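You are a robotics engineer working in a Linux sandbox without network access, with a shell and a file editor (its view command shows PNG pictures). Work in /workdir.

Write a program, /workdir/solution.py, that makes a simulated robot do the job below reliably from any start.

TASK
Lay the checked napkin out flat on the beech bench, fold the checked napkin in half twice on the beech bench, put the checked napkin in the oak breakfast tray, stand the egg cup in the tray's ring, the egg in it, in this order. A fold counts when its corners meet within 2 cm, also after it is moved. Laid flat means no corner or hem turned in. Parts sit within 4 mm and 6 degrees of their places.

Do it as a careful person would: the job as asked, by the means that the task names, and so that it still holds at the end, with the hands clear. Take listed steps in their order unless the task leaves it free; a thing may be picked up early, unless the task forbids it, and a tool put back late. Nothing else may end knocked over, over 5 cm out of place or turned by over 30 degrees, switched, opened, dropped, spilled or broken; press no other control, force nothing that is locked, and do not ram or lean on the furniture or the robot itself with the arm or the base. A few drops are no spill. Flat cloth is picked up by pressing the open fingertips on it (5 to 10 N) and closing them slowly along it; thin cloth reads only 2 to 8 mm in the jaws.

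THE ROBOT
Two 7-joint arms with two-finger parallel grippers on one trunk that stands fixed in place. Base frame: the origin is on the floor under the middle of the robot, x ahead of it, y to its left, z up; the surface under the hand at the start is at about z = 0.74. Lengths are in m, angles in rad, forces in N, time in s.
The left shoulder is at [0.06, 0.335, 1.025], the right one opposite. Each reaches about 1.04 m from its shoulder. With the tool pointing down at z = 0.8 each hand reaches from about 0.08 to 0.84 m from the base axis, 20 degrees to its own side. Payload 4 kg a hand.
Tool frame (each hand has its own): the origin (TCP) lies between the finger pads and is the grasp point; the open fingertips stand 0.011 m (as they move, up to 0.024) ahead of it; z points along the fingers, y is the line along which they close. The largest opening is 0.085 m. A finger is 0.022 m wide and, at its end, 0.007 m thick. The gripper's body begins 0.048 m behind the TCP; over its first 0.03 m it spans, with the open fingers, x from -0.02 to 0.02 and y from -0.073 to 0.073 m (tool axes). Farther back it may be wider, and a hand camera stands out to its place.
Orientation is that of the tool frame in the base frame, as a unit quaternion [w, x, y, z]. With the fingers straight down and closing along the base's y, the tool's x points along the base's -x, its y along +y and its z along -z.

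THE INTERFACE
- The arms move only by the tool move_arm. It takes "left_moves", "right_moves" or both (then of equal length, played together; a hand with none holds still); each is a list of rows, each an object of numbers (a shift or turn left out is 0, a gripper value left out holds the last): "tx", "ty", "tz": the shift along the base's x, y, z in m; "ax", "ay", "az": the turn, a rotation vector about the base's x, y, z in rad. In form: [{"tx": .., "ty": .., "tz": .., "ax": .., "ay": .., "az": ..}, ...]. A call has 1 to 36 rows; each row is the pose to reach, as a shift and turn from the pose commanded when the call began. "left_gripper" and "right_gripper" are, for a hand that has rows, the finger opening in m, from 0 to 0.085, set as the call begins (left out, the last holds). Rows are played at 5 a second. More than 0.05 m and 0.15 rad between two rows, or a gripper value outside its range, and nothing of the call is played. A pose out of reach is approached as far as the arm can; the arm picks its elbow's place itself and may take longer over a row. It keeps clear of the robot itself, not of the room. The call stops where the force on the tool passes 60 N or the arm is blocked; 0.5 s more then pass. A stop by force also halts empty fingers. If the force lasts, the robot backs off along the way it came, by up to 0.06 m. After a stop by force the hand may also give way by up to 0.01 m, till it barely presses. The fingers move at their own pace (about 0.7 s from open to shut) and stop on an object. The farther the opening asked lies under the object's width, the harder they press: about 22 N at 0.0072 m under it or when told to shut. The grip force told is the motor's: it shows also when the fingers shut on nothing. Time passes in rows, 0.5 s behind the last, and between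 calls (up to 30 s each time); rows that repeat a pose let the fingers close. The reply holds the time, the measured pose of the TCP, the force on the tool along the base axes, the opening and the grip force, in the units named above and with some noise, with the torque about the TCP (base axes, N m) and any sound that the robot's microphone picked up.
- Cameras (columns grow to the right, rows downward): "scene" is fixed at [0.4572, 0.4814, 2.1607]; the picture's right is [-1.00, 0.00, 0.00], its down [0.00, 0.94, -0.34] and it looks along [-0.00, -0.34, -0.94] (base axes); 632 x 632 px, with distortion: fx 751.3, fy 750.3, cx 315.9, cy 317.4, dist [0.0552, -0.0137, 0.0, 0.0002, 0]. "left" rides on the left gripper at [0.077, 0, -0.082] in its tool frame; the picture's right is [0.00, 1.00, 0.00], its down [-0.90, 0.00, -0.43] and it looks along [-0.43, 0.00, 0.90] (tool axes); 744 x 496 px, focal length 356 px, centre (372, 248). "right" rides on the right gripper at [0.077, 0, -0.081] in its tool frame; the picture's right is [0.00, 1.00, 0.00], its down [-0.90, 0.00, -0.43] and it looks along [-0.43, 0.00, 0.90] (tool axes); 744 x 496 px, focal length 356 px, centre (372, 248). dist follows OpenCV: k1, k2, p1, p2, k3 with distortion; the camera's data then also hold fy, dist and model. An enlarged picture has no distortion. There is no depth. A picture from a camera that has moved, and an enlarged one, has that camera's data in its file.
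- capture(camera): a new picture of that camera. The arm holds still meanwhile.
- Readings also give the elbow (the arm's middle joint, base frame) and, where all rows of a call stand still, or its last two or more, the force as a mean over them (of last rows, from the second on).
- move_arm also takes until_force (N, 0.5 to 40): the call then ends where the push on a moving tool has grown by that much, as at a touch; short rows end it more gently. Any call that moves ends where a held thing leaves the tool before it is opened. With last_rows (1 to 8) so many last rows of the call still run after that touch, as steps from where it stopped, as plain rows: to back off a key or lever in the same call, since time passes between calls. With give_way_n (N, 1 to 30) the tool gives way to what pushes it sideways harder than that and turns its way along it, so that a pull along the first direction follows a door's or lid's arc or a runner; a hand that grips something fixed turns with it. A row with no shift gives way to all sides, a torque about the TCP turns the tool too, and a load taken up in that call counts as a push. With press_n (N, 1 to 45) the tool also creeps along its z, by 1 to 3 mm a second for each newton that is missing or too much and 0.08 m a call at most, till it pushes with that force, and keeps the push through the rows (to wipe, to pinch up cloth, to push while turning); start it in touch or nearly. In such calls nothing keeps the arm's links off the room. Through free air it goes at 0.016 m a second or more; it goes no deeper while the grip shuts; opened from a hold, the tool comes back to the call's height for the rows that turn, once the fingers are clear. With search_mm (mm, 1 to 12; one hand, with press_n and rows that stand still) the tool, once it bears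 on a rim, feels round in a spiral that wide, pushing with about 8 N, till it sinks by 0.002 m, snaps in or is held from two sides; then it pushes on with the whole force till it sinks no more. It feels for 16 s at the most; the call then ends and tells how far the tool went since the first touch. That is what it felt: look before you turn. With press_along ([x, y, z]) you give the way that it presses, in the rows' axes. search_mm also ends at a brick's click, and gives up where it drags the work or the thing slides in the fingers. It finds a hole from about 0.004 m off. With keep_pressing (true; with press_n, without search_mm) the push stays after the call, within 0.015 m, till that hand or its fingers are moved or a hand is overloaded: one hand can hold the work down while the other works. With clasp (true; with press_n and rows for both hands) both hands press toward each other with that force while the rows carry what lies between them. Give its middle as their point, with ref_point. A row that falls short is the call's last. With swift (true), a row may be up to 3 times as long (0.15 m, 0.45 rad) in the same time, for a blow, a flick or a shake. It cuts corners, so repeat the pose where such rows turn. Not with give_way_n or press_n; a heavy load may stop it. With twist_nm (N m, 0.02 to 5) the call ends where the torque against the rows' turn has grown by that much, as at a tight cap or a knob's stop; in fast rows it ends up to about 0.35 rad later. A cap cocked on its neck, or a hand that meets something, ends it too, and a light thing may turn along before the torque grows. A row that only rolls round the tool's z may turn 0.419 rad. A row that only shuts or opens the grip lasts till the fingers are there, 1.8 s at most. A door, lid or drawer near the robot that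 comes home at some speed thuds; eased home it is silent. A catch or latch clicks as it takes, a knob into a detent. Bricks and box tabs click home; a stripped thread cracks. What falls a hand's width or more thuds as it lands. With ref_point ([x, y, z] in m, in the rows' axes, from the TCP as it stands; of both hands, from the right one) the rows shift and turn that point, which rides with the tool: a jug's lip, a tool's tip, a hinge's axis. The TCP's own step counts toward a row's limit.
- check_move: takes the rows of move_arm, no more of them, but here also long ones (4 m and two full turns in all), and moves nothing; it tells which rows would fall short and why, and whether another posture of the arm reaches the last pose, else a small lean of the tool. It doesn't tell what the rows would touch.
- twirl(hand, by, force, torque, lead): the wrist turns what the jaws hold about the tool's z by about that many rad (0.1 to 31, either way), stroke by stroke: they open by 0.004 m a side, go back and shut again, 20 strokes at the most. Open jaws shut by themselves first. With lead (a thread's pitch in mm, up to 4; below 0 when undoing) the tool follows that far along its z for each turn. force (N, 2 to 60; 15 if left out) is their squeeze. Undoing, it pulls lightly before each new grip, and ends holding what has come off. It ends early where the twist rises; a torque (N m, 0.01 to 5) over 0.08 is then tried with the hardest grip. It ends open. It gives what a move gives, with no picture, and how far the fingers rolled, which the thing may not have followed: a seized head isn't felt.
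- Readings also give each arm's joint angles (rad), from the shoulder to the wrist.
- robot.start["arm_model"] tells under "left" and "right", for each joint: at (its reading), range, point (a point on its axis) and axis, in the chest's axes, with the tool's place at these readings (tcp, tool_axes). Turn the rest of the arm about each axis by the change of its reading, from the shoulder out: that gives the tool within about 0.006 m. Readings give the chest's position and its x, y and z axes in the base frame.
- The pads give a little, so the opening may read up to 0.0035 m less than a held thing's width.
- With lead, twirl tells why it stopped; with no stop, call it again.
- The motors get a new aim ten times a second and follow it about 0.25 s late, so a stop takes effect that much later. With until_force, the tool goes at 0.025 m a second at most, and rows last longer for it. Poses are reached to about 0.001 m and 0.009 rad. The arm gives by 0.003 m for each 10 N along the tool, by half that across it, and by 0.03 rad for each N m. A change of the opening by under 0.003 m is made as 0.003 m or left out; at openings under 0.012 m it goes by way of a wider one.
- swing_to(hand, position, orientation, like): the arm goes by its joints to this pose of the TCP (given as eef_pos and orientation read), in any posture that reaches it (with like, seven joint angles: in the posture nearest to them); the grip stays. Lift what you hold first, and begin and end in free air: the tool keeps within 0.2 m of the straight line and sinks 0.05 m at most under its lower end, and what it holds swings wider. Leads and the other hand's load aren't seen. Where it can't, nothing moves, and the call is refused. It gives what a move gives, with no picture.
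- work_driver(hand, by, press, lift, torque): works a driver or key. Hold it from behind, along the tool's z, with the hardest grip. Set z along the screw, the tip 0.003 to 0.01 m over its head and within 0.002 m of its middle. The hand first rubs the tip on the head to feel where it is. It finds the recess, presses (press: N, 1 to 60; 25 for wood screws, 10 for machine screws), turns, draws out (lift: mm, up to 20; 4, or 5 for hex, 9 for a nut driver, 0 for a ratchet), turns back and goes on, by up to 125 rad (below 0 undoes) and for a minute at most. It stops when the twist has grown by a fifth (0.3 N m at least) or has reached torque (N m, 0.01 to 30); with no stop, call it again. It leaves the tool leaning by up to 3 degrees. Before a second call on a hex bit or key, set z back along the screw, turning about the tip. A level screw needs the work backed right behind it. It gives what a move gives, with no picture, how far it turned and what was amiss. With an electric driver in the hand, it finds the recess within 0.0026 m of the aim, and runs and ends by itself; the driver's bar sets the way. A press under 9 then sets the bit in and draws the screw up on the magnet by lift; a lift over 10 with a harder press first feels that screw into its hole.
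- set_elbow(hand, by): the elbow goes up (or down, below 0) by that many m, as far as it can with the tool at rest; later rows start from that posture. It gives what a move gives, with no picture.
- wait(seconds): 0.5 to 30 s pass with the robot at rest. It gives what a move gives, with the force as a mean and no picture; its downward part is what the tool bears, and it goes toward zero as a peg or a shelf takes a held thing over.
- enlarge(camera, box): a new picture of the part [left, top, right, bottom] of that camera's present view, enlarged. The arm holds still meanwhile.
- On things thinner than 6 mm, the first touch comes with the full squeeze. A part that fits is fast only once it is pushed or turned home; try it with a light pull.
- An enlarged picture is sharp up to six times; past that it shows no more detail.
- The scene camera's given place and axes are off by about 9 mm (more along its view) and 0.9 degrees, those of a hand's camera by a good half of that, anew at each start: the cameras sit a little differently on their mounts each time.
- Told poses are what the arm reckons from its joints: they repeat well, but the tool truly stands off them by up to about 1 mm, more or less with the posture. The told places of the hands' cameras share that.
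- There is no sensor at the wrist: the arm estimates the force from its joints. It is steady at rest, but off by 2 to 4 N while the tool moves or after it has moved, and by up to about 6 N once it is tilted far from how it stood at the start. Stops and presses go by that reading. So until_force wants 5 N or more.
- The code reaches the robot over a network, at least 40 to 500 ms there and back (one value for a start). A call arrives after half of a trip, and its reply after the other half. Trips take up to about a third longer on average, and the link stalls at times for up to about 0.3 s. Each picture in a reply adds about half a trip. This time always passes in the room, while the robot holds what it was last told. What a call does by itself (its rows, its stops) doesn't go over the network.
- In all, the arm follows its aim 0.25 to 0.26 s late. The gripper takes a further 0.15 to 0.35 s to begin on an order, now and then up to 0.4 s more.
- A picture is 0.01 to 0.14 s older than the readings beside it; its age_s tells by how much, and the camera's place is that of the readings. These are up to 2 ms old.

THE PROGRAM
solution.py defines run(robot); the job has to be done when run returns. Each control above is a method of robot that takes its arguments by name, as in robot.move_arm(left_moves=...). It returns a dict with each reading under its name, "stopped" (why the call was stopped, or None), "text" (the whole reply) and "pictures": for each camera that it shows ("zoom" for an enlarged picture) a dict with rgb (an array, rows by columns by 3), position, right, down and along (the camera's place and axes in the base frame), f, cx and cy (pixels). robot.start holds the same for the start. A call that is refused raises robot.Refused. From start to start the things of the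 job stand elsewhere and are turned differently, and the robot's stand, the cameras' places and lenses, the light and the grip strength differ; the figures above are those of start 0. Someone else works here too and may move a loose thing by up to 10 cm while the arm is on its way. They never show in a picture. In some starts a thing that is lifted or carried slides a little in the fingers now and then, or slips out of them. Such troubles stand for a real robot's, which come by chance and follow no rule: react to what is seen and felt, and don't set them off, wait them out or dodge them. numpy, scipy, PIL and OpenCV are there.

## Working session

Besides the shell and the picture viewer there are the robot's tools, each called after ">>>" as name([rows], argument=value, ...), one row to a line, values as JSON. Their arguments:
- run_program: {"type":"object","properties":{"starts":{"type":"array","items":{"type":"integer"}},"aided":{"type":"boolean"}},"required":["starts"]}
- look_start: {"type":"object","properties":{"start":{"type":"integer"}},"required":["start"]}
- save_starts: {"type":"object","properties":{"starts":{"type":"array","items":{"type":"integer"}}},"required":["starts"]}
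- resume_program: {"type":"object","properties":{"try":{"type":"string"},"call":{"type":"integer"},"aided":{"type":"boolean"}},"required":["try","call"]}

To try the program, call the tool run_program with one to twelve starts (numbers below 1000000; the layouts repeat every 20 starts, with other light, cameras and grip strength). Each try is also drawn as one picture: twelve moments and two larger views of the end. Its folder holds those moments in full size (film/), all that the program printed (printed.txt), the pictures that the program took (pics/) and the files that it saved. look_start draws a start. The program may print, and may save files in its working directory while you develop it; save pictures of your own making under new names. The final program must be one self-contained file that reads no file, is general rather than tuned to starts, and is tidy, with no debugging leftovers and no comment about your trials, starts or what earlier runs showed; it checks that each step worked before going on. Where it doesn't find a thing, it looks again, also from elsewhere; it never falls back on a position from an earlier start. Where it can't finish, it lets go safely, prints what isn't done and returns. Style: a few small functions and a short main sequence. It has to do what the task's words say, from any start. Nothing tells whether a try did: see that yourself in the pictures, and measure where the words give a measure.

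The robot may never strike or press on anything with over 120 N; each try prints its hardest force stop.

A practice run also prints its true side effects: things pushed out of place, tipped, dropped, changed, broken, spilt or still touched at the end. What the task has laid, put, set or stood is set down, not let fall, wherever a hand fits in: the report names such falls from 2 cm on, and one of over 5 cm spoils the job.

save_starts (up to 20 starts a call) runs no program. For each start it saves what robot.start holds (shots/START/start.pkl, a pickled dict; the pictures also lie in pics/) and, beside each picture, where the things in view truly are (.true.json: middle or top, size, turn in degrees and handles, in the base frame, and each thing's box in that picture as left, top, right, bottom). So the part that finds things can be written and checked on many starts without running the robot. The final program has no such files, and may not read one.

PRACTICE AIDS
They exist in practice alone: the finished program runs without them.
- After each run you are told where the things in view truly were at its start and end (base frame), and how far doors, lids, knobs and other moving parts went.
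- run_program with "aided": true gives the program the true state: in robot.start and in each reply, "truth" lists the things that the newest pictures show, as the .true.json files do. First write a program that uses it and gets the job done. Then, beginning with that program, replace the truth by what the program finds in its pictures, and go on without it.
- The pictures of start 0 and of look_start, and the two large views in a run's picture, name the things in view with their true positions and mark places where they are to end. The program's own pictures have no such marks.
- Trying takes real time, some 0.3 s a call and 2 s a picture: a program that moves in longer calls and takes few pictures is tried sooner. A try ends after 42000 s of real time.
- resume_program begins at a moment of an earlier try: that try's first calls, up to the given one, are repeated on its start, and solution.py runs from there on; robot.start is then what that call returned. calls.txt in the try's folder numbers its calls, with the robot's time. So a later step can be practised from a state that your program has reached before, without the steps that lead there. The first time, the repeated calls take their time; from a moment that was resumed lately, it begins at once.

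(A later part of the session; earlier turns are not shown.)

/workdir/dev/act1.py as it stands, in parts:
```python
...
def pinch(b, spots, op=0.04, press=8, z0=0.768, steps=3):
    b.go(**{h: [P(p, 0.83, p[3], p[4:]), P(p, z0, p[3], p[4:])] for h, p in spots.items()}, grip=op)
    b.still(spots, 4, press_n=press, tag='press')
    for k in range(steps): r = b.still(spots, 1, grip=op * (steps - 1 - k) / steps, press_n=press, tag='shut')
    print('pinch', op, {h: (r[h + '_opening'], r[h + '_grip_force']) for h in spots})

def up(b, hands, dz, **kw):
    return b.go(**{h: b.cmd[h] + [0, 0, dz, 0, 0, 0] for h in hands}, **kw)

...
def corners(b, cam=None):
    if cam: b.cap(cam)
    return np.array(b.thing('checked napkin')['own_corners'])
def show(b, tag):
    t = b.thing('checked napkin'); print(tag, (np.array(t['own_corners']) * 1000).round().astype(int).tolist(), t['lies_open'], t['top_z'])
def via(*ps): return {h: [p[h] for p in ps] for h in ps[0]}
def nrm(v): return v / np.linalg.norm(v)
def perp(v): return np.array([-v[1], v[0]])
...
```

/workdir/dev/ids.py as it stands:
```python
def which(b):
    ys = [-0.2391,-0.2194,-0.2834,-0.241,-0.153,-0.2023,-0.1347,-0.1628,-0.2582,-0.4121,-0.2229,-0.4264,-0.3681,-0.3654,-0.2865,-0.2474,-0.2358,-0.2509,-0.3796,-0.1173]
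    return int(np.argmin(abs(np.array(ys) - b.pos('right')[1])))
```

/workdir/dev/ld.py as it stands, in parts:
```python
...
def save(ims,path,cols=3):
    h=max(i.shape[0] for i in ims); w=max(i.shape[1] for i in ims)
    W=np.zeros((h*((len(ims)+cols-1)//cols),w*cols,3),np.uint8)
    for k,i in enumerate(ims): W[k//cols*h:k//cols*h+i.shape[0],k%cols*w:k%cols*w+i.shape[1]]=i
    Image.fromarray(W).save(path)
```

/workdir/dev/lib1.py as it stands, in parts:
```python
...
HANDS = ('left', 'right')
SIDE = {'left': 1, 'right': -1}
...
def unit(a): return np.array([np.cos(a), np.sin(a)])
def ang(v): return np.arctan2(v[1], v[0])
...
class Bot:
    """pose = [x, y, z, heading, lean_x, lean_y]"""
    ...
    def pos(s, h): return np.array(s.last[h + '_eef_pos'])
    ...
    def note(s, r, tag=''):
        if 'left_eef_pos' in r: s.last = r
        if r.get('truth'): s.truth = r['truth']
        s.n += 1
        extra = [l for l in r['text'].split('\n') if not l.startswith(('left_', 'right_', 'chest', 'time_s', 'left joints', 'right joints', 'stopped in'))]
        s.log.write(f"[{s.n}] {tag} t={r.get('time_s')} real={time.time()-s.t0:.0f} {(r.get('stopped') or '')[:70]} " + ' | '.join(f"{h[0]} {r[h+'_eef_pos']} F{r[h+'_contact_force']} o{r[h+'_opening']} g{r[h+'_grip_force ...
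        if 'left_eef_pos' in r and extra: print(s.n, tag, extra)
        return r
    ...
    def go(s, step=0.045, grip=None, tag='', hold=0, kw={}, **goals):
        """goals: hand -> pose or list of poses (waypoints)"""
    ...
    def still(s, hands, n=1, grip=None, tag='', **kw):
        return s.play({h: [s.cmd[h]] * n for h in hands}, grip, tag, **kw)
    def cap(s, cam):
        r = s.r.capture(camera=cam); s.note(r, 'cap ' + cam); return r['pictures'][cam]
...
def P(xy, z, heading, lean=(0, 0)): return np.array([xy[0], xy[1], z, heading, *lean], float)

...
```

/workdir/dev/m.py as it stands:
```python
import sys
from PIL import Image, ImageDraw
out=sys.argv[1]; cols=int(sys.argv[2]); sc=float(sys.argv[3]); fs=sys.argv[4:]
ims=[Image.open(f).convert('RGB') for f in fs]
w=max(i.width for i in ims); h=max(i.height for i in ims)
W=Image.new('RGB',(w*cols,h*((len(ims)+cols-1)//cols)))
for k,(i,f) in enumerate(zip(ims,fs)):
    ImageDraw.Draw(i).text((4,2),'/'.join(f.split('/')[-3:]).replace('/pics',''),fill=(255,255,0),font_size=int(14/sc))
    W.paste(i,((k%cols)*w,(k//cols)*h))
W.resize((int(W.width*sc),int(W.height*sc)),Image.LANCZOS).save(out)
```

View /tmp/a.png

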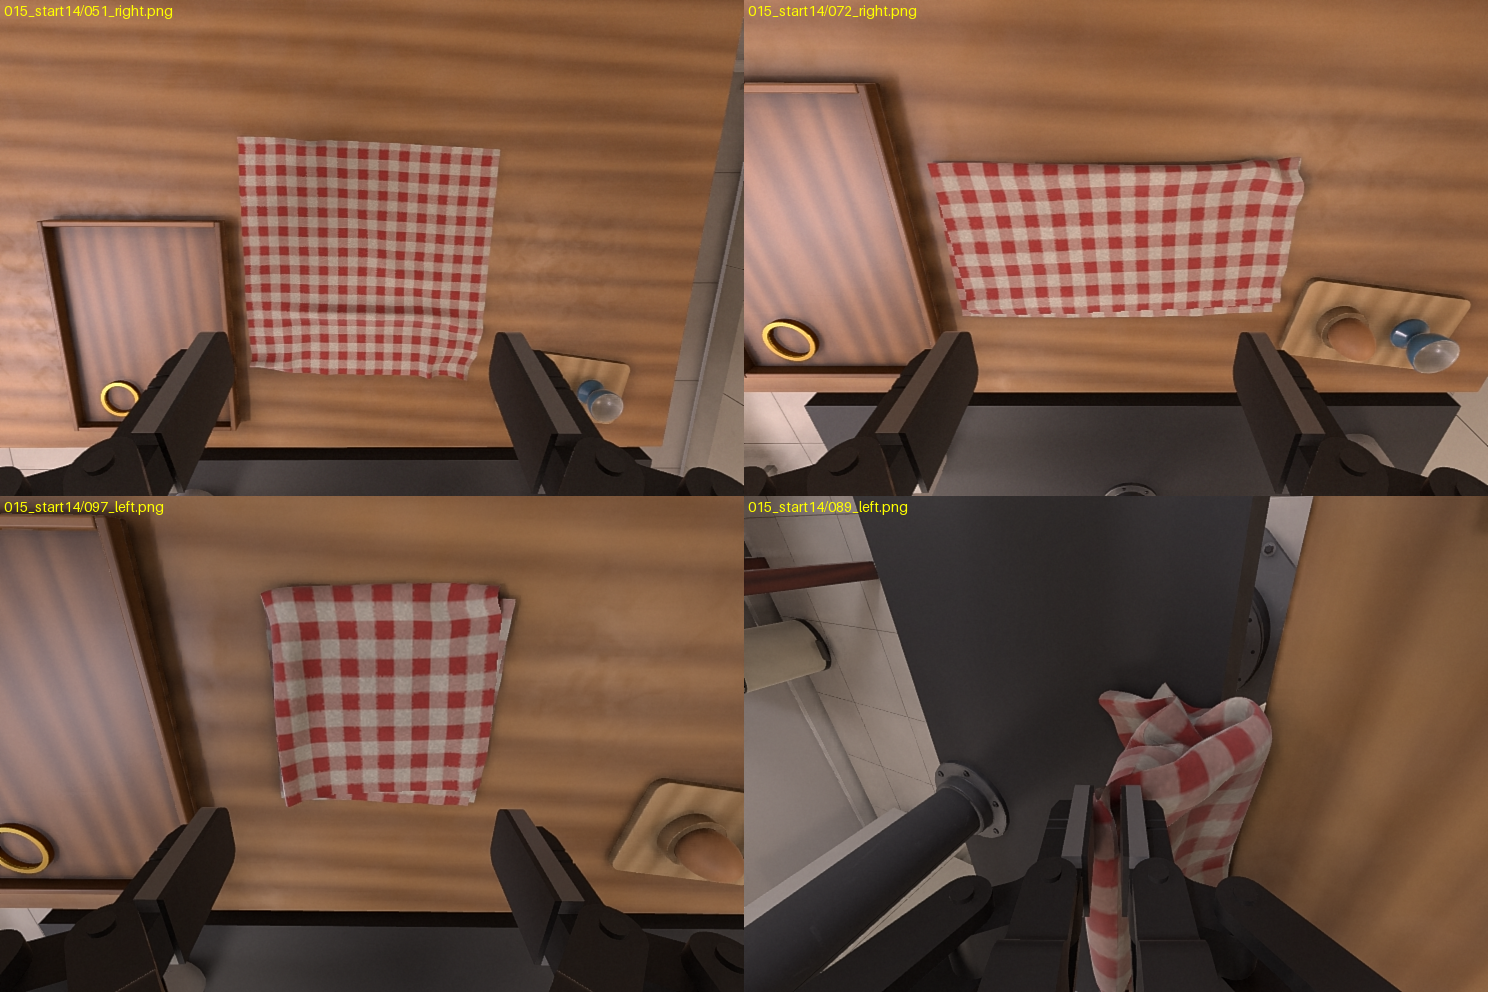

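```bash
cd /workdir; cat > dev/e10.py <<'EOF'
def grab(b, S, op, tag):
    pinch(b, S, op, press=9)
    up(b, list(S), 0.03, grip=0.0, step=0.015)
    for h in S: b.cap(h)
    print({h: b.last[h + '_opening'] for h in S}, end=' '); show(b, tag)

def pair(c, z, span, turn, heads, leans):
    e = unit(np.pi / 2 + turn)
    return {h: P(np.array(c) + SIDE[h] * e * span / 2, z, heads[h] + turn, Rot.from_euler('z', turn).apply([*leans[h], 0])[:2]) for h in HANDS}

def rel(b, tag):
    K = corners(b, 'left'); m = K.mean(0)
    print(tag, 'mean', (m * 1000).round().astype(int).tolist(), ((K - m) * 1000).round().astype(int).tolist(), [b.last[h + '_opening'] for h in HANDS])

VAR = {
 '45':      (0.0, 0.03, [(0.0, 0.94), (0.17, 0.79), (0.23, 0.78)]),
 'shallow': (0.0, 0.03, [(0.0, 0.94), (0.10, 0.905), (0.20, 0.85), (0.28, 0.78)]),
 'shal+p':  (0.5, 0.03, [(0.0, 0.94), (0.10, 0.905), (0.20, 0.85), (0.28, 0.78)]),
 'shal-p':  (-0.3, 0.03, [(0.0, 0.94), (0.10, 0.905), (0.20, 0.85), (0.28, 0.78)]),
 'backf':   (0.0, 0.03, [(0.07, 0.94), (0.0, 0.915), (0.12, 0.905), (0.20, 0.85), (0.28, 0.78)]),
 'steep':   (0.0, 0.03, [(0.0, 0.94), (0.0, 0.88), (0.10, 0.79), (0.28, 0.78)]),
 'fast':    (0.3, 0.049, [(0.0, 0.94), (0.14, 0.90), (0.28, 0.78)]),
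}
def variants(b, x0, y, span, heads, roll, names):
    def at(x, z, p): return pair((x0 + x - 0.024 * 0, y), z, span, 0, heads, {h: (-p, roll[h]) for h in HANDS})
    for i, name in enumerate(names):
        p, step, way = VAR[name]
        b.go(**via(at(0.12, 0.95, p), at(way[0][0], 0.97, p)), step=0.04, hold=4, grip=0.0, tag='over')
        if i in (0, 2): rel(b, '  hang')
        b.go(**via(*[at(x, z, p) for x, z in way]), step=step, tag='lay')
        rel(b, name)
    b.go(**via(at(0.285, 0.77, 0.4)), step=0.025, tag='lay')
    b.still(HANDS, 1, grip=0.04)
    up(b, HANDS, 0.05, step=0.025)

def run(robot):
    b = Bot(robot)
    K = corners(b, 'right'); show(b, 'flat'); xn = 0.19
    e = nrm((K[1] - K[2])[:2]); n = perp(e)
    S = {'left': P(K[0, :2] - 0.012 * e - 0.012 * n, 0.768, np.pi / 2), 'right': P(K[3, :2] + 0.012 * e - 0.012 * n, 0.768, -np.pi / 2)}
    b.go(**{h: [p + [0, 0, 0.06, 0, 0, 0], p] for h, p in S.items()}, grip=0.0)
    b.still(HANDS, 3, press_n=4)
    b.go(left=P(K[1, :2] + 0.37 * n - 0.008 * e, b.cmd['left'][2], np.pi / 2), right=P(K[2, :2] + 0.37 * n + 0.008 * e, b.cmd['right'][2], -np.pi / 2), step=0.01, kw={'press_n': 4})
    up(b, HANDS, 0.08)
    b.cap('scene'); show(b, 'stretched'); K = corners(b)
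    e = nrm((K[1] - K[2])[:2]); n = perp(e)
    S = {'left': P(K[1, :2] + 0.19 * n - 0.016 * e, 0, ang(e)), 'right': P(K[2, :2] + 0.19 * n + 0.016 * e, 0, ang(-e))}
    grab(b, S, 0.05, 'f1')
    span = np.linalg.norm(b.pos('left') - b.pos('right'))
    up(b, HANDS, 0.15)
    variants(b, 0.25, 0.03, span, {'left': np.pi / 2, 'right': -np.pi / 2}, {'left': 0, 'right': 0}, ['45', 'steep', 'shal+p', 'shal-p', 'backf', 'fast', 'shallow'])
    b.go(left=P((0.45, 0.45), 1.05, 0.0), right=P((0.5, 0.03), 1.02, 0), grip=0.085)
    b.cap('right'); show(b, 'fold1')
    K = corners(b); l, r = K[:2, :2].mean(0), K[2:, :2].mean(0); u = nrm(l - r); v = -perp(u); a = ang(v); m = (l + r) / 2
    S = {'right': P(m + 0.024 * v, 0, a, 0.2 * v), 'left': P(m + 0.168 * v, 0, a, -0.1 * v)}
    b.go(right=P(S['right'], 0.9, S['right'][3], S['right'][4:]))
    b.go(left=P(S['left'], 0.9, S['left'][3], S['left'][4:]))
    grab(b, S, 0.055, 'f2')
    span = np.linalg.norm(b.pos('left') - b.pos('right')); c = (b.pos('left') + b.pos('right'))[:2] / 2
    heads = {'left': np.pi / 2, 'right': np.pi / 2}; roll = {'left': -0.1, 'right': 0.2}; leans = {h: (0, roll[h]) for h in HANDS}
    b.go(**via(*[pair(c, 0.96, span, t, heads, leans) for t in np.linspace(a - np.pi / 2, 0, 5)]), step=0.035)
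    variants(b, 0.27, 0.05, span, heads, roll, ['45', 'steep', 'shal+p', 'shal-p', 'backf', 'fast', 'shallow'])
    b.go(right=P((0.4, -0.2), 1.0, 1.0), grip=0.085)
    b.go(left=P((0.47, 0.07), 0.95, 0.0), grip=0.085)
    pic = b.cap('left'); show(b, 'fold2')
EOF
cat dev/vis.py dev/lib1.py dev/ids.py dev/act1.py dev/e10.py > solution.py; python3 -c "import solution"
```

```text
(no output)
```

>>> resume_program(try="006_start14", call=36, aided=true)

```text
start 14: the program ran to its end; ended at 251 s after 83 calls; force stops 0; side effects: none; picture: runs/016_start14/film.png
truly, at the start (base frame, m): checked napkin middle [0.579, -0.349, 0.758], its own corners [[0.608, -0.276, 0.745], [0.68, -0.346, 0.743], [0.608, -0.473, 0.741], [0.411, -0.302, 0.741]], 30% lying open; beech bench top [0.585, 0.19, 0.74], turned -90.0 degrees; oak breakfast tray top [0.443, 0.37, 0.746], turned -90.0 degrees; egg cup middle [0.299, -0.333, 0.771], turned -8.0 degrees; boiled egg middle [0.312, -0.244, 0.777], turned -8.0 degrees; oak breakfast tray middle [0.405, 0.37, 0.751], turned -90.0 degrees; egg board middle [0.305, -0.288, 0.752], turned -8.0 degrees
truly, at the end (base frame, m): checked napkin middle [0.475, 0.043, 0.743], its own corners [[0.393, -0.057, 0.743], [0.357, -0.011, 0.741], [0.391, -0.053, 0.742], [0.402, -0.057, 0.741]], 27% lying open; beech bench top [0.585, 0.19, 0.74], turned -90.0 degrees; oak breakfast tray top [0.443, 0.37, 0.746], turned -90.0 degrees; egg cup middle [0.299, -0.333, 0.771], turned -8.0 degrees; boiled egg middle [0.312, -0.244, 0.777], turned -8.0 degrees; egg board middle [0.305, -0.288, 0.752], turned -8.0 degrees; oak breakfast tray middle [0.405, 0.37, 0.751], turned -90.0 degrees
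94, 214, 744], [678, -161, 741], [315, -133, 745]] 0.96 0.754
stretched [[307, 224, 741], [679, 222, 744], [669, -149, 741], [295, -147, 741]] 1.0 0.748
pinch 0.05 {'left': (0.0021, 20.8), 'right': (0.0024, 5.0)}
{'left': 0.0021, 'right': 0.0024} f1 [[325, 224, 741], [655, 224, 744], [645, -150, 741], [311, -144, 741]] 0.88 0.781
  hang mean [249, 28, 772] [[-10, 184, 3], [10, 188, 1], [4, -186, -1], [-5, -186, -1]] [0.0021, 0.0024]
45 mean [311, 29, 741] [[-1, 182, 0], [6, 190, 0], [0, -181, 0], [-4, -191, 0]] [0.0021, 0.0024]
steep mean [361, 29, 741] [[-2, 182, 0], [6, 189, 0], [1, -181, 0], [-4, -191, 0]] [0.0021, 0.0024]
  hang mean [232, 28, 777] [[3, 184, 6], [1, 189, -2], [5, -186, -4], [-10, -188, 0]] [0.0021, 0.0024]
shal+p mean [346, 27, 741] [[3, 184, 1], [0, 189, 0], [1, -185, 0], [-2, -188, 0]] [0.0021, 0.0024]
shal-p mean [375, 32, 741] [[4, 183, 0], [12, 191, 0], [-3, -185, 0], [-11, -188, 0]] [0.0021, 0.0024]
backf mean [363, 31, 741] [[2, 183, 0], [11, 192, 0], [-4, -184, 0], [-7, -190, 0]] [0.0021, 0.0024]
fast mean [352, 28, 741] [[1, 184, 1], [2, 190, 0], [0, -185, 0], [-2, -189, 0]] [0.0021, 0.0024]
shallow mean [360, 28, 741] [[1, 184, 1], [3, 191, 0], [-1, -186, 0], [-3, -189, 0]] [0.0021, 0.0024]
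fold1 [[359, 211, 742], [361, 218, 741], [359, -157, 741], [356, -161, 741]] 0.51 0.751
pinch 0.055 {'right': (0.0038, 5.6), 'left': (0.0028, 28.3)}
{'right': 0.0032, 'left': 0.0028} f2 [[347, 174, 741], [372, 206, 741], [351, -124, 741], [350, -125, 742]] 0.43 0.793
  hang mean [272, -54, 780] [[1, -10, 15], [1, 25, -29], [-2, -4, 3], [1, -10, 11]] [0.0024, 0.0032]
45 mean [340, -49, 742] [[7, -15, -1], [-27, 27, -1], [5, -3, 1], [13, -9, -1]] [0.0024, 0.0032]
steep mean [391, -56, 742] [[9, -13, 0], [-31, 31, -1], [7, -7, 1], [14, -11, -1]] [0.0028, 0.0032]
  hang mean [260, -56, 783] [[-1, -11, 13], [-5, 30, -27], [-1, -10, 7], [6, -9, 8]] [0.0024, 0.0032]
shal+p mean [378, -56, 742] [[10, -11, 2], [-29, 32, -2], [6, -10, 0], [12, -11, -2]] [0.0024, 0.0032]
shal-p mean [402, -54, 742] [[4, -11, 2], [-33, 30, -1], [9, -8, 0], [19, -12, -1]] [0.0024, 0.0032]
backf mean [389, -53, 742] [[7, -11, 0], [-28, 31, -1], [6, -9, 0], [16, -11, -1]] [0.0024, 0.0035]
fast mean [382, -55, 742] [[9, -11, 2], [-29, 32, -1], [6, -9, 0], [15, -11, -1]] [0.0024, 0.0032]
shallow mean [390, -54, 742] [[8, -11, 1], [-30, 34, -1], [6, -9, 0], [17, -12, -1]] [0.0028, 0.0035]
fold2 [[393, -57, 743], [357, -11, 741], [391, -53, 742], [402, -57, 741]] 0.27 0.764
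```

```bash
cd /workdir; ls runs/016_start14/pics | grep png | tr '\n' ' '; grep -n -E "press|shut|cap" runs/016_start14/log.txt | sed -n 18,32p | cut -c1-260
```

```text
051_right.png 057_scene.png 066_left.png 067_right.png 071_left.png 073_left.png 077_left.png 080_left.png 082_left.png 086_left.png 090_left.png 093_left.png 097_left.png 103_right.png 114_right.png 115_left.png 118_left.png 121_left.png 124_left.png 127_left.png 129_left.png 132_left.png 136_left.png 140_left.png 143_left.png 150_left.png 43:[43] cap right t=None real=878  
47:[47] press t=175.4 real=921  l [0.5253, 0.027, 0.7617] F[1.0, -0.6, 9.3] o0.056 g1.1 q7 -1.031 | r [0.3822, 0.0282, 0.7629] F[-0.1, -2.6, 9.6] o0.0563 g2.2 q7 -1.616
48:[48] shut t=177.2 real=942  l [0.5261, 0.0257, 0.7644] F[-1.1, -0.9, 9.9] o0.0374 g2.0 q7 -1.026 | r [0.3828, 0.0297, 0.7661] F[1.5, -1.1, 10.4] o0.0364 g2.7 q7 -1.616
49:[49] shut t=178.7 real=959  l [0.5264, 0.0257, 0.7661] F[-1.2, -0.8, 9.9] o0.0192 g2.5 q7 -1.026 | r [0.3826, 0.0301, 0.7675] F[2.2, -0.3, 9.3] o0.0175 g1.2 q7 -1.616
50:[50] shut t=184.3 real=1101  l [0.5257, 0.0257, 0.7659] F[-0.4, -0.4, 8.2] o0.0028 g28.3 q7 -1.025 | r [0.384, 0.0276, 0.7675] F[4.0, -2.1, 10.0] o0.0038 g5.6 q7 -1.62
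52:[52] cap right t=None real=1132  
53:[53] cap left t=None real=1135  
56:[56] cap left t=None real=1252  
58:[58] cap left t=None real=1338  
61:[61] cap left t=None real=1448  
63:[63] cap left t=None real=1492  
65:[65] cap left t=None real=1533  
68:[68] cap left t=None real=1698  
71:[71] cap left t=None real=1860  
74:[74] cap left t=None real=1991  
```

```bash
cd /workdir; p=runs/016_start14/pics; python3 dev/m.py /tmp/a.png 2 0.9 $p/103_right.png $p/114_right.png $p/115_left.png $p/150_left.png
```

```text
(no output)
```

View /tmp/a.png

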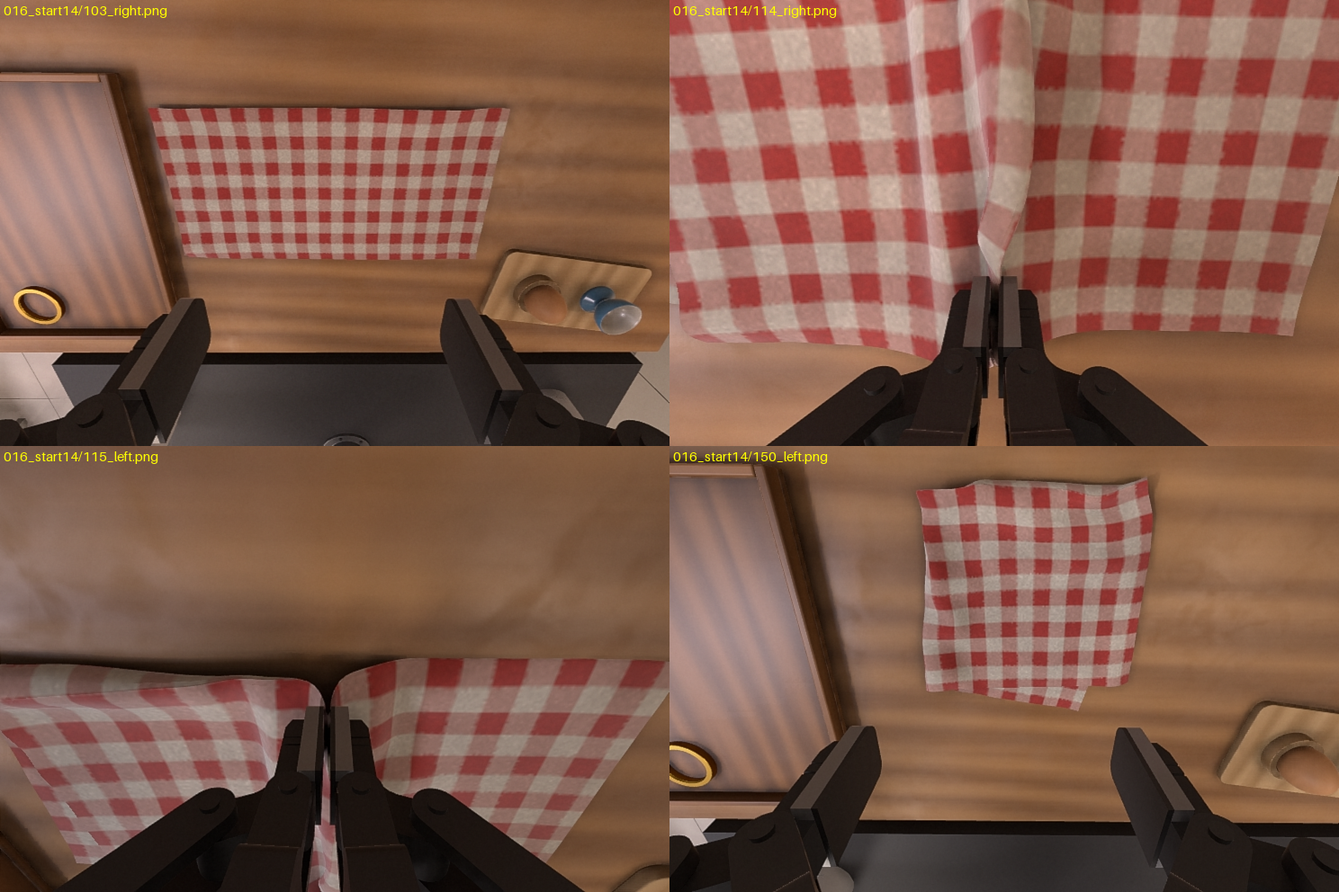

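```bash
cd /workdir; sed -i "s/ o{r\[h+'_opening'\]} g/ M{r[h+'_moment']} o{r[h+'_opening']} g/" dev/lib1.py; rm -rf dev/lock; mkdir dev/lock; cat > dev/e11.py <<'EOF'
import os
def slot():
    for k in range(50):
        try: os.mkdir(f'/workdir/dev/lock/{k}'); return k
        except FileExistsError: pass
        except Exception as e: print('no lock', e); return int.from_bytes(os.urandom(1), 'big')

def trial(b, op, press, steps, near, far, roll):
    K = corners(b); l, r = K[:2, :2].mean(0), K[2:, :2].mean(0); u = nrm(l - r); v = -perp(u); a = ang(v); m = (l + r) / 2
    S = {'right': P(m + near * v, 0, a, roll[0] * v), 'left': P(m + (0.19 - far) * v, 0, a, -roll[1] * v)}
    b.go(right=P(S['right'], 0.9, S['right'][3], S['right'][4:]))
    b.go(left=P(S['left'], 0.9, S['left'][3], S['left'][4:]))
    b.go(**{h: [P(p, 0.83, p[3], p[4:]), P(p, 0.768, p[3], p[4:])] for h, p in S.items()}, grip=op)
    def tell(tag):
        D = corners(b, 'right') - K
        print(tag, (D[:, 1] * 1000).round().astype(int).tolist(), [(b.last[h + '_opening'], b.last[h + '_contact_force'][2], b.last[h + '_moment'][0], b.last[h + '_eef_pos'][2]) for h in HANDS])
    tell('over')
    b.still(S, 4, press_n=press, tag='press'); tell('press')
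    for k in range(steps):
        b.still(S, 1, grip=op * (steps - 1 - k) / steps, press_n=press, tag='shut'); tell('shut')
    up(b, HANDS, 0.03, grip=0.0, step=0.015); tell('up')

def run(robot):
    b = Bot(robot); k = slot(); print('slot', k, time.strftime('%X'), os.getcwd(), os.cpu_count())
    b.cap('right')
    V = [(0.055, 9, 3, 0.024, 0.022, (0.2, 0.1)), (0.055, 20, 3, 0.024, 0.022, (0.2, 0.1)), (0.055, 9, 3, 0.012, 0.006, (0.0, 0.0))][k % 3]
    print(V); trial(b, *V); print(time.strftime('%X'))
EOF
cat dev/vis.py dev/lib1.py dev/ids.py dev/act1.py dev/e11.py > solution.py; python3 -c "import solution"; sed -n 72,82p runs/016_start14/calls.txt | cut -c1-120
```

```text
72 155.5 s move_arm
73 158.9 s move_arm
74 159.1 s capture
75 161.1 s move_arm
76 162.6 s move_arm
77 163.8 s move_arm
78 167.3 s move_arm
79 167.4 s capture
80 168.9 s move_arm
81 171.8 s move_arm
82 174.0 s move_arm
```

>>> resume_program(try="016_start14", call=78, aided=true)

```text
start 14: the program ran to its end; ended at 188 s after 15 calls; force stops 0; side effects: napkin is still touched; picture: runs/017_start14/film.png
truly, at the start (base frame, m): checked napkin middle [0.579, -0.349, 0.758], its own corners [[0.608, -0.276, 0.745], [0.68, -0.346, 0.743], [0.608, -0.473, 0.741], [0.411, -0.302, 0.741]], 30% lying open; beech bench top [0.585, 0.19, 0.74], turned -90.0 degrees; oak breakfast tray top [0.443, 0.37, 0.746], turned -90.0 degrees; egg cup middle [0.299, -0.333, 0.771], turned -8.0 degrees; boiled egg middle [0.312, -0.244, 0.777], turned -8.0 degrees; oak breakfast tray middle [0.405, 0.37, 0.751], turned -90.0 degrees; egg board middle [0.305, -0.288, 0.752], turned -8.0 degrees
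truly, at the end (base frame, m): checked napkin middle [0.44, 0.031, 0.747], its own corners [[0.349, 0.176, 0.741], [0.37, 0.207, 0.741], [0.338, -0.119, 0.741], [0.337, -0.119, 0.742]], 44% lying open; beech bench top [0.585, 0.19, 0.74], turned -90.0 degrees; oak breakfast tray top [0.443, 0.37, 0.746], turned -90.0 degrees; egg cup middle [0.299, -0.333, 0.771], turned -8.0 degrees; boiled egg middle [0.312, -0.244, 0.777], turned -8.0 degrees; egg board middle [0.305, -0.288, 0.752], turned -8.0 degrees; oak breakfast tray middle [0.405, 0.37, 0.751], turned -90.0 degrees
slot 0 20:39:30 /workdir/runs/017_start14 2
(0.055, 9, 3, 0.024, 0.022, (0.2, 0.1))
over [0, 0, 0, 0] [(0.0553, -0.1, -0.02, 0.7681), (0.0553, 1.3, 0.3, 0.7678)]
press [0, 0, 0, 0] [(0.056, 9.3, 0.25, 0.7617), (0.0556, 7.1, 0.33, 0.7631)]
shut [-5, -5, 11, 13] [(0.0374, 9.7, -0.01, 0.7646), (0.0381, 11.1, 0.14, 0.7659)]
shut [-15, -13, 21, 24] [(0.0189, 8.8, 0.16, 0.7659), (0.0178, 9.4, 0.02, 0.7673)]
shut [-34, -14, 27, 30] [(0.0038, 8.0, -0.03, 0.7658), (0.0028, 10.5, 0.02, 0.7675)]
up [-35, -11, 38, 42] [(0.0038, -0.3, -0.04, 0.7906), (0.0028, -1.5, 0.28, 0.7925)]
20:43:30
```

>>> resume_program(try="016_start14", call=78, aided=true)

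```text
start 14: the program ran to its end; ended at 185 s after 15 calls; force stops 0; side effects: napkin is still touched; picture: runs/018_start14/film.png
truly, at the start (base frame, m): checked napkin middle [0.579, -0.349, 0.758], its own corners [[0.608, -0.276, 0.745], [0.68, -0.346, 0.743], [0.608, -0.473, 0.741], [0.411, -0.302, 0.741]], 30% lying open; beech bench top [0.585, 0.19, 0.74], turned -90.0 degrees; oak breakfast tray top [0.443, 0.37, 0.746], turned -90.0 degrees; egg cup middle [0.299, -0.333, 0.771], turned -8.0 degrees; boiled egg middle [0.312, -0.244, 0.777], turned -8.0 degrees; oak breakfast tray middle [0.405, 0.37, 0.751], turned -90.0 degrees; egg board middle [0.305, -0.288, 0.752], turned -8.0 degrees
truly, at the end (base frame, m): checked napkin middle [0.441, 0.03, 0.745], its own corners [[0.35, 0.176, 0.741], [0.372, 0.208, 0.741], [0.342, -0.125, 0.741], [0.342, -0.125, 0.742]], 44% lying open; beech bench top [0.585, 0.19, 0.74], turned -90.0 degrees; oak breakfast tray top [0.443, 0.37, 0.746], turned -90.0 degrees; egg cup middle [0.299, -0.333, 0.771], turned -8.0 degrees; boiled egg middle [0.312, -0.244, 0.777], turned -8.0 degrees; egg board middle [0.305, -0.288, 0.752], turned -8.0 degrees; oak breakfast tray middle [0.405, 0.37, 0.751], turned -90.0 degrees
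slot 1 20:44:57 /workdir/runs/018_start14 2
(0.055, 20, 3, 0.024, 0.022, (0.2, 0.1))
over [0, 0, 0, 0] [(0.0553, 0.3, 0.29, 0.7678), (0.0553, 0.6, 0.36, 0.7676)]
press [0, 0, 0, 1] [(0.0567, 17.5, 0.27, 0.7614), (0.0577, 20.0, -0.01, 0.7624)]
shut [-5, -6, 10, 12] [(0.0381, 21.8, 0.09, 0.7644), (0.0388, 20.6, 0.04, 0.7657)]
shut [-14, -12, 20, 21] [(0.0189, 20.1, 0.55, 0.7657), (0.0203, 20.7, -0.02, 0.7672)]
shut [-32, -14, 28, 31] [(0.0024, 19.6, 0.33, 0.7658), (0.0032, 22.1, -0.03, 0.7671)]
up [-35, -10, 32, 36] [(0.0024, -0.5, -0.08, 0.7836), (0.0028, -1.0, 0.28, 0.7857)]
20:46:44
```

>>> resume_program(try="016_start14", call=78, aided=true)

```text
start 14: the program ran to its end; ended at 188 s after 15 calls; force stops 0; side effects: napkin is still touched; picture: runs/019_start14/film.png
truly, at the start (base frame, m): checked napkin middle [0.579, -0.349, 0.758], its own corners [[0.608, -0.276, 0.745], [0.68, -0.346, 0.743], [0.608, -0.473, 0.741], [0.411, -0.302, 0.741]], 30% lying open; beech bench top [0.585, 0.19, 0.74], turned -90.0 degrees; oak breakfast tray top [0.443, 0.37, 0.746], turned -90.0 degrees; egg cup middle [0.299, -0.333, 0.771], turned -8.0 degrees; boiled egg middle [0.312, -0.244, 0.777], turned -8.0 degrees; oak breakfast tray middle [0.405, 0.37, 0.751], turned -90.0 degrees; egg board middle [0.305, -0.288, 0.752], turned -8.0 degrees
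truly, at the end (base frame, m): checked napkin middle [0.448, 0.028, 0.747], its own corners [[0.348, 0.173, 0.741], [0.362, 0.196, 0.741], [0.371, -0.138, 0.741], [0.37, -0.14, 0.741]], 44% lying open; beech bench top [0.585, 0.19, 0.74], turned -90.0 degrees; oak breakfast tray top [0.443, 0.37, 0.746], turned -90.0 degrees; egg cup middle [0.299, -0.333, 0.771], turned -8.0 degrees; boiled egg middle [0.312, -0.244, 0.777], turned -8.0 degrees; egg board middle [0.305, -0.288, 0.752], turned -8.0 degrees; oak breakfast tray middle [0.405, 0.37, 0.751], turned -90.0 degrees
slot 2 20:47:46 /workdir/runs/019_start14 2
(0.055, 9, 3, 0.012, 0.006, (0.0, 0.0))
over [0, 0, 0, 0] [(0.0553, 0.3, 0.22, 0.7676), (0.0553, 0.9, 0.35, 0.7682)]
press [0, 0, 0, 0] [(0.0556, 6.5, 0.16, 0.761), (0.056, 9.0, 0.34, 0.7617)]
shut [-7, -7, 10, 12] [(0.0374, 11.1, -0.17, 0.7636), (0.0374, 9.5, 0.23, 0.7647)]
shut [-14, -14, 18, 20] [(0.0192, 8.8, 0.27, 0.7653), (0.0196, 9.0, 0.13, 0.766)]
shut [-35, -19, 17, 18] [(0.0028, 9.1, 0.04, 0.765), (0.0038, 8.0, 0.15, 0.766)]
up [-38, -22, 19, 21] [(0.0024, -0.6, -0.01, 0.791), (0.0038, -1.9, 0.28, 0.7913)]
20:49:59
```

```bash
cd /workdir; ls runs/017_start14/pics runs/019_start14/pics | grep png | tr '\n' ' '; cat runs/019_start14/log.txt | grep -E "shut|press" | cut -c1-60; a=($(ls runs/017_start14/pics/*.png)); c=($(ls runs/019_start14/pics/*.png)); python3 - "${a[@]: -4}" "${c[@]: -4}" <<'EOF'
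import sys
from PIL import Image, ImageDraw
fs=sys.argv[1:]; W=Image.new('RGB',(4*380,2*480))
for k,f in enumerate(fs):
    i=Image.open(f).convert('RGB').crop((222,20,522,400)).resize((380,480),Image.LANCZOS)
    ImageDraw.Draw(i).text((4,2),f[5:],fill=(255,255,0),font_size=14); W.paste(i,(k%4*380,k//4*480))
W.save('/tmp/a.png')
EOF
```

```text
104_right.png 109_right.png 111_right.png 113_right.png 115_right.png 118_right.png 120_right.png 105_right.png 110_right.png 112_right.png 114_right.png 116_right.png 119_right.png 121_right.png [6] press t=176.5 real=26  l [0.5437, 0.0262, 0.761] F[1.8, 
[8] shut t=178.5 real=42  l [0.5451, 0.0247, 0.7636] F[-0.3,
[10] shut t=180.4 real=57  l [0.5449, 0.0252, 0.7653] F[0.6,
[12] shut t=186.2 real=111  l [0.5438, 0.0246, 0.765] F[1.4,
```

View /tmp/a.png

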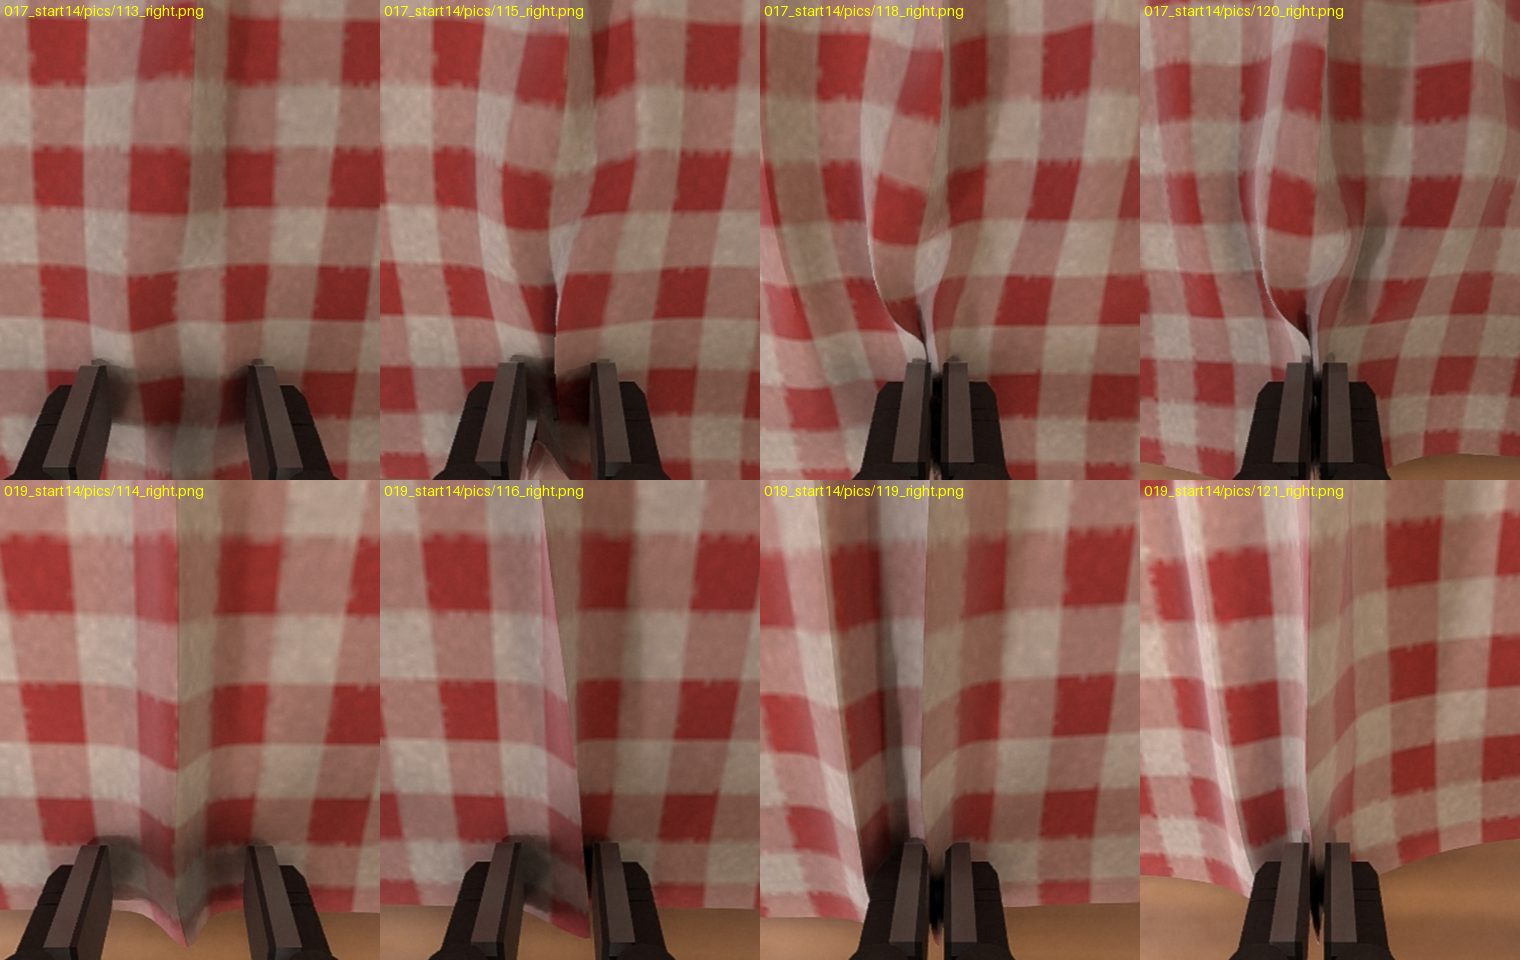

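```bash
cd /workdir; rm -rf dev/lock; mkdir dev/lock; cat > dev/e11.py <<'EOF'
import os
def slot():
    for k in range(50):
        try: os.mkdir(f'/workdir/dev/lock/{k}'); return k
        except FileExistsError: pass

def trial(b, ops, press, near, far, roll, unload=None, dy=0.0):
    K = corners(b); l, r = K[:2, :2].mean(0), K[2:, :2].mean(0); u = nrm(l - r); v = -perp(u); a = ang(v); m = (l + r) / 2 + dy * u
    S = {'right': P(m + near * v, 0, a + np.pi, roll[0] * v), 'left': P(m + (0.19 - far) * v, 0, a, -roll[1] * v)}
    b.go(right=P(S['right'], 0.9, S['right'][3], S['right'][4:]))
    b.go(left=P(S['left'], 0.9, S['left'][3], S['left'][4:]))
    b.go(**{h: [P(p, 0.83, p[3], p[4:]), P(p, 0.768, p[3], p[4:])] for h, p in S.items()}, grip=ops[0] / 1000)
    def tell(tag):
        b.note(b.r.enlarge(camera='right', box=[262, 200, 482, 380])); D = corners(b) - K
        print(tag, (D[:, 1] * 1000).round().astype(int).tolist(), [(b.last[h + '_opening'], b.last[h + '_eef_pos'][2]) for h in HANDS])
    b.still(S, 4, press_n=press, tag='press')
    kw = dict(press_n=press)
    for op in ops[1:]:
        if op == unload: up(b, HANDS, 0.006); kw = {}
        b.still(S, 1, grip=op / 1000, tag='shut', **kw); tell(op)
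    up(b, HANDS, 0.05, grip=0.0, step=0.025); tell('up')

def run(robot):
    b = Bot(robot); k = slot()
    b.cap('right')
    V = [([55, 46, 37, 28, 22, 18, 14, 10, 6, 0], 8, 0.013, 0.013, (0.05, 0.05)),
         ([55, 37, 18, 0], 8, 0.013, 0.013, (0.05, 0.05), 0),
         ([36, 24, 12, 0], 8, 0.013, 0.013, (0.05, 0.05)),
         ([80, 60, 40, 20, 0], 8, 0.013, 0.013, (0.05, 0.05))][k]
    print(V); trial(b, *V)
EOF
cat dev/vis.py dev/lib1.py dev/ids.py dev/act1.py dev/e11.py > solution.py; python3 -c "import solution"
```

```text
(no output)
```

>>> resume_program(try="016_start14", call=78, aided=true)

```text
start 14: the program ran to its end; ended at 195 s after 25 calls; force stops 0; side effects: napkin is still touched; picture: runs/020_start14/film.png
truly, at the start (base frame, m): checked napkin middle [0.579, -0.349, 0.758], its own corners [[0.608, -0.276, 0.745], [0.68, -0.346, 0.743], [0.608, -0.473, 0.741], [0.411, -0.302, 0.741]], 30% lying open; beech bench top [0.585, 0.19, 0.74], turned -90.0 degrees; oak breakfast tray top [0.443, 0.37, 0.746], turned -90.0 degrees; egg cup middle [0.299, -0.333, 0.771], turned -8.0 degrees; boiled egg middle [0.312, -0.244, 0.777], turned -8.0 degrees; oak breakfast tray middle [0.405, 0.37, 0.751], turned -90.0 degrees; egg board middle [0.305, -0.288, 0.752], turned -8.0 degrees
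truly, at the end (base frame, m): checked napkin middle [0.443, 0.026, 0.754], its own corners [[0.348, 0.163, 0.741], [0.357, 0.182, 0.741], [0.35, -0.121, 0.741], [0.348, -0.118, 0.741]], 41% lying open; beech bench top [0.585, 0.19, 0.74], turned -90.0 degrees; oak breakfast tray top [0.443, 0.37, 0.746], turned -90.0 degrees; egg board middle [0.305, -0.288, 0.752], turned -8.0 degrees; oak breakfast tray middle [0.405, 0.37, 0.751], turned -90.0 degrees
([55, 46, 37, 28, 22, 18, 14, 10, 6, 0], 8, 0.013, 0.013, (0.05, 0.05))
46 [-3, -3, 5, 6] [(0.0465, 0.7629), (0.0469, 0.7637)]
37 [-7, -7, 9, 11] [(0.0371, 0.7643), (0.0371, 0.765)]
28 [-9, -9, 14, 15] [(0.028, 0.765), (0.0283, 0.7658)]
22 [-13, -12, 17, 19] [(0.022, 0.7654), (0.022, 0.7662)]
18 [-16, -14, 17, 19] [(0.0189, 0.7655), (0.0189, 0.7665)]
14 [-17, -16, 19, 21] [(0.014, 0.7657), (0.0147, 0.7665)]
10 [-18, -17, 20, 22] [(0.0109, 0.7657), (0.0119, 0.7668)]
6 [-21, -19, 21, 25] [(0.0059, 0.7655), (0.0091, 0.7672)]
0 [-31, -19, 26, 30] [(0.0021, 0.7653), (0.0032, 0.7666)]
up [-48, -36, 36, 43] [(0.0021, 0.811), (0.0032, 0.813)]
```

>>> resume_program(try="016_start14", call=78, aided=true)

```text
start 14: the program ran to its end; ended at 192 s after 14 calls; force stops 0; side effects: napkin is still touched; picture: runs/021_start14/film.png
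truly, at the start (base frame, m): checked napkin middle [0.579, -0.349, 0.758], its own corners [[0.608, -0.276, 0.745], [0.68, -0.346, 0.743], [0.608, -0.473, 0.741], [0.411, -0.302, 0.741]], 30% lying open; beech bench top [0.585, 0.19, 0.74], turned -90.0 degrees; oak breakfast tray top [0.443, 0.37, 0.746], turned -90.0 degrees; egg cup middle [0.299, -0.333, 0.771], turned -8.0 degrees; boiled egg middle [0.312, -0.244, 0.777], turned -8.0 degrees; oak breakfast tray middle [0.405, 0.37, 0.751], turned -90.0 degrees; egg board middle [0.305, -0.288, 0.752], turned -8.0 degrees
truly, at the end (base frame, m): checked napkin middle [0.442, 0.028, 0.756], its own corners [[0.348, 0.161, 0.741], [0.359, 0.182, 0.741], [0.352, -0.118, 0.741], [0.342, -0.109, 0.741]], 41% lying open; beech bench top [0.585, 0.19, 0.74], turned -90.0 degrees; oak breakfast tray top [0.443, 0.37, 0.746], turned -90.0 degrees; egg board middle [0.305, -0.288, 0.752], turned -8.0 degrees; oak breakfast tray middle [0.405, 0.37, 0.751], turned -90.0 degrees
([55, 37, 18, 0], 8, 0.013, 0.013, (0.05, 0.05), 0)
37 [-8, -8, 10, 11] [(0.0371, 0.7642), (0.0374, 0.765)]
18 [-16, -12, 19, 20] [(0.0178, 0.7657), (0.0171, 0.7666)]
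0 [-29, -15, 23, 36] [(0.0024, 0.7667), (0.0032, 0.7696)]
up [-50, -36, 39, 52] [(0.0024, 0.8172), (0.0032, 0.8182)]
```

>>> resume_program(try="016_start14", call=78, aided=true)

```text
start 14: the program ran to its end; ended at 191 s after 13 calls; force stops 0; side effects: napkin is still touched; picture: runs/022_start14/film.png
truly, at the start (base frame, m): checked napkin middle [0.579, -0.349, 0.758], its own corners [[0.608, -0.276, 0.745], [0.68, -0.346, 0.743], [0.608, -0.473, 0.741], [0.411, -0.302, 0.741]], 30% lying open; beech bench top [0.585, 0.19, 0.74], turned -90.0 degrees; oak breakfast tray top [0.443, 0.37, 0.746], turned -90.0 degrees; egg cup middle [0.299, -0.333, 0.771], turned -8.0 degrees; boiled egg middle [0.312, -0.244, 0.777], turned -8.0 degrees; oak breakfast tray middle [0.405, 0.37, 0.751], turned -90.0 degrees; egg board middle [0.305, -0.288, 0.752], turned -8.0 degrees
truly, at the end (base frame, m): checked napkin middle [0.448, 0.027, 0.751], its own corners [[0.361, 0.18, 0.741], [0.367, 0.193, 0.741], [0.364, -0.137, 0.741], [0.355, -0.13, 0.741]], 43% lying open; beech bench top [0.585, 0.19, 0.74], turned -90.0 degrees; oak breakfast tray top [0.443, 0.37, 0.746], turned -90.0 degrees; egg board middle [0.305, -0.288, 0.752], turned -8.0 degrees; oak breakfast tray middle [0.405, 0.37, 0.751], turned -90.0 degrees
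([36, 24, 12, 0], 8, 0.013, 0.013, (0.05, 0.05))
24 [-5, -5, 4, 8] [(0.0245, 0.7652), (0.0241, 0.7661)]
12 [-9, -8, 7, 14] [(0.0123, 0.7655), (0.0119, 0.7664)]
0 [-14, -10, 7, 16] [(0.0038, 0.7654), (0.0028, 0.7663)]
up [-31, -25, 20, 31] [(0.0038, 0.8097), (0.0021, 0.8127)]
```

>>> resume_program(try="016_start14", call=78, aided=true)

```text
start 14: the program ran to its end; ended at 193 s after 15 calls; force stops 0; side effects: napkin is still touched; picture: runs/023_start14/film.png
truly, at the start (base frame, m): checked napkin middle [0.579, -0.349, 0.758], its own corners [[0.608, -0.276, 0.745], [0.68, -0.346, 0.743], [0.608, -0.473, 0.741], [0.411, -0.302, 0.741]], 30% lying open; beech bench top [0.585, 0.19, 0.74], turned -90.0 degrees; oak breakfast tray top [0.443, 0.37, 0.746], turned -90.0 degrees; egg cup middle [0.299, -0.333, 0.771], turned -8.0 degrees; boiled egg middle [0.312, -0.244, 0.777], turned -8.0 degrees; oak breakfast tray middle [0.405, 0.37, 0.751], turned -90.0 degrees; egg board middle [0.305, -0.288, 0.752], turned -8.0 degrees
truly, at the end (base frame, m): checked napkin middle [0.446, 0.027, 0.757], its own corners [[0.351, 0.152, 0.741], [0.366, 0.178, 0.741], [0.356, -0.11, 0.741], [0.354, -0.112, 0.741]], 39% lying open; beech bench top [0.585, 0.19, 0.74], turned -90.0 degrees; oak breakfast tray top [0.443, 0.37, 0.746], turned -90.0 degrees; egg board middle [0.305, -0.288, 0.752], turned -8.0 degrees; oak breakfast tray middle [0.405, 0.37, 0.751], turned -90.0 degrees
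([80, 60, 40, 20, 0], 8, 0.013, 0.013, (0.05, 0.05))
60 [-9, -9, 10, 12] [(0.0609, 0.7599), (0.0605, 0.7609)]
40 [-19, -19, 19, 21] [(0.0395, 0.7639), (0.0409, 0.7644)]
20 [-28, -25, 30, 32] [(0.0196, 0.7653), (0.0199, 0.7663)]
0 [-46, -28, 33, 35] [(0.0028, 0.7653), (0.0035, 0.7666)]
up [-59, -40, 47, 49] [(0.0024, 0.8104), (0.0028, 0.8122)]
```

```bash
cd /workdir; python3 - <<'EOF'
import glob
from PIL import Image, ImageDraw
fs=[f for r,sel in (('020',[2,4,5,6,7,8]),('021',[1,2]),('022',[0,1,2]),('023',[1,2,3,4])) for i,f in enumerate(sorted(glob.glob(f'runs/{r}_start14/pics/*zoom*.png'))) if i in sel]
print(len(fs), Image.open(fs[0]).size)
W=Image.new('RGB',(5*310,3*254))
for k,f in enumerate(fs):
    i=Image.open(f).convert('RGB').resize((310,254),Image.LANCZOS).point(lambda v:255*(v/255)**0.7)
    ImageDraw.Draw(i).text((4,2),f[5:8]+f[-13:],fill=(255,255,0),font_size=14); W.paste(i,(k%5*310,k//5*254))
W.save('/tmp/a.png')
EOF
```

```text
15 (744, 496)
```

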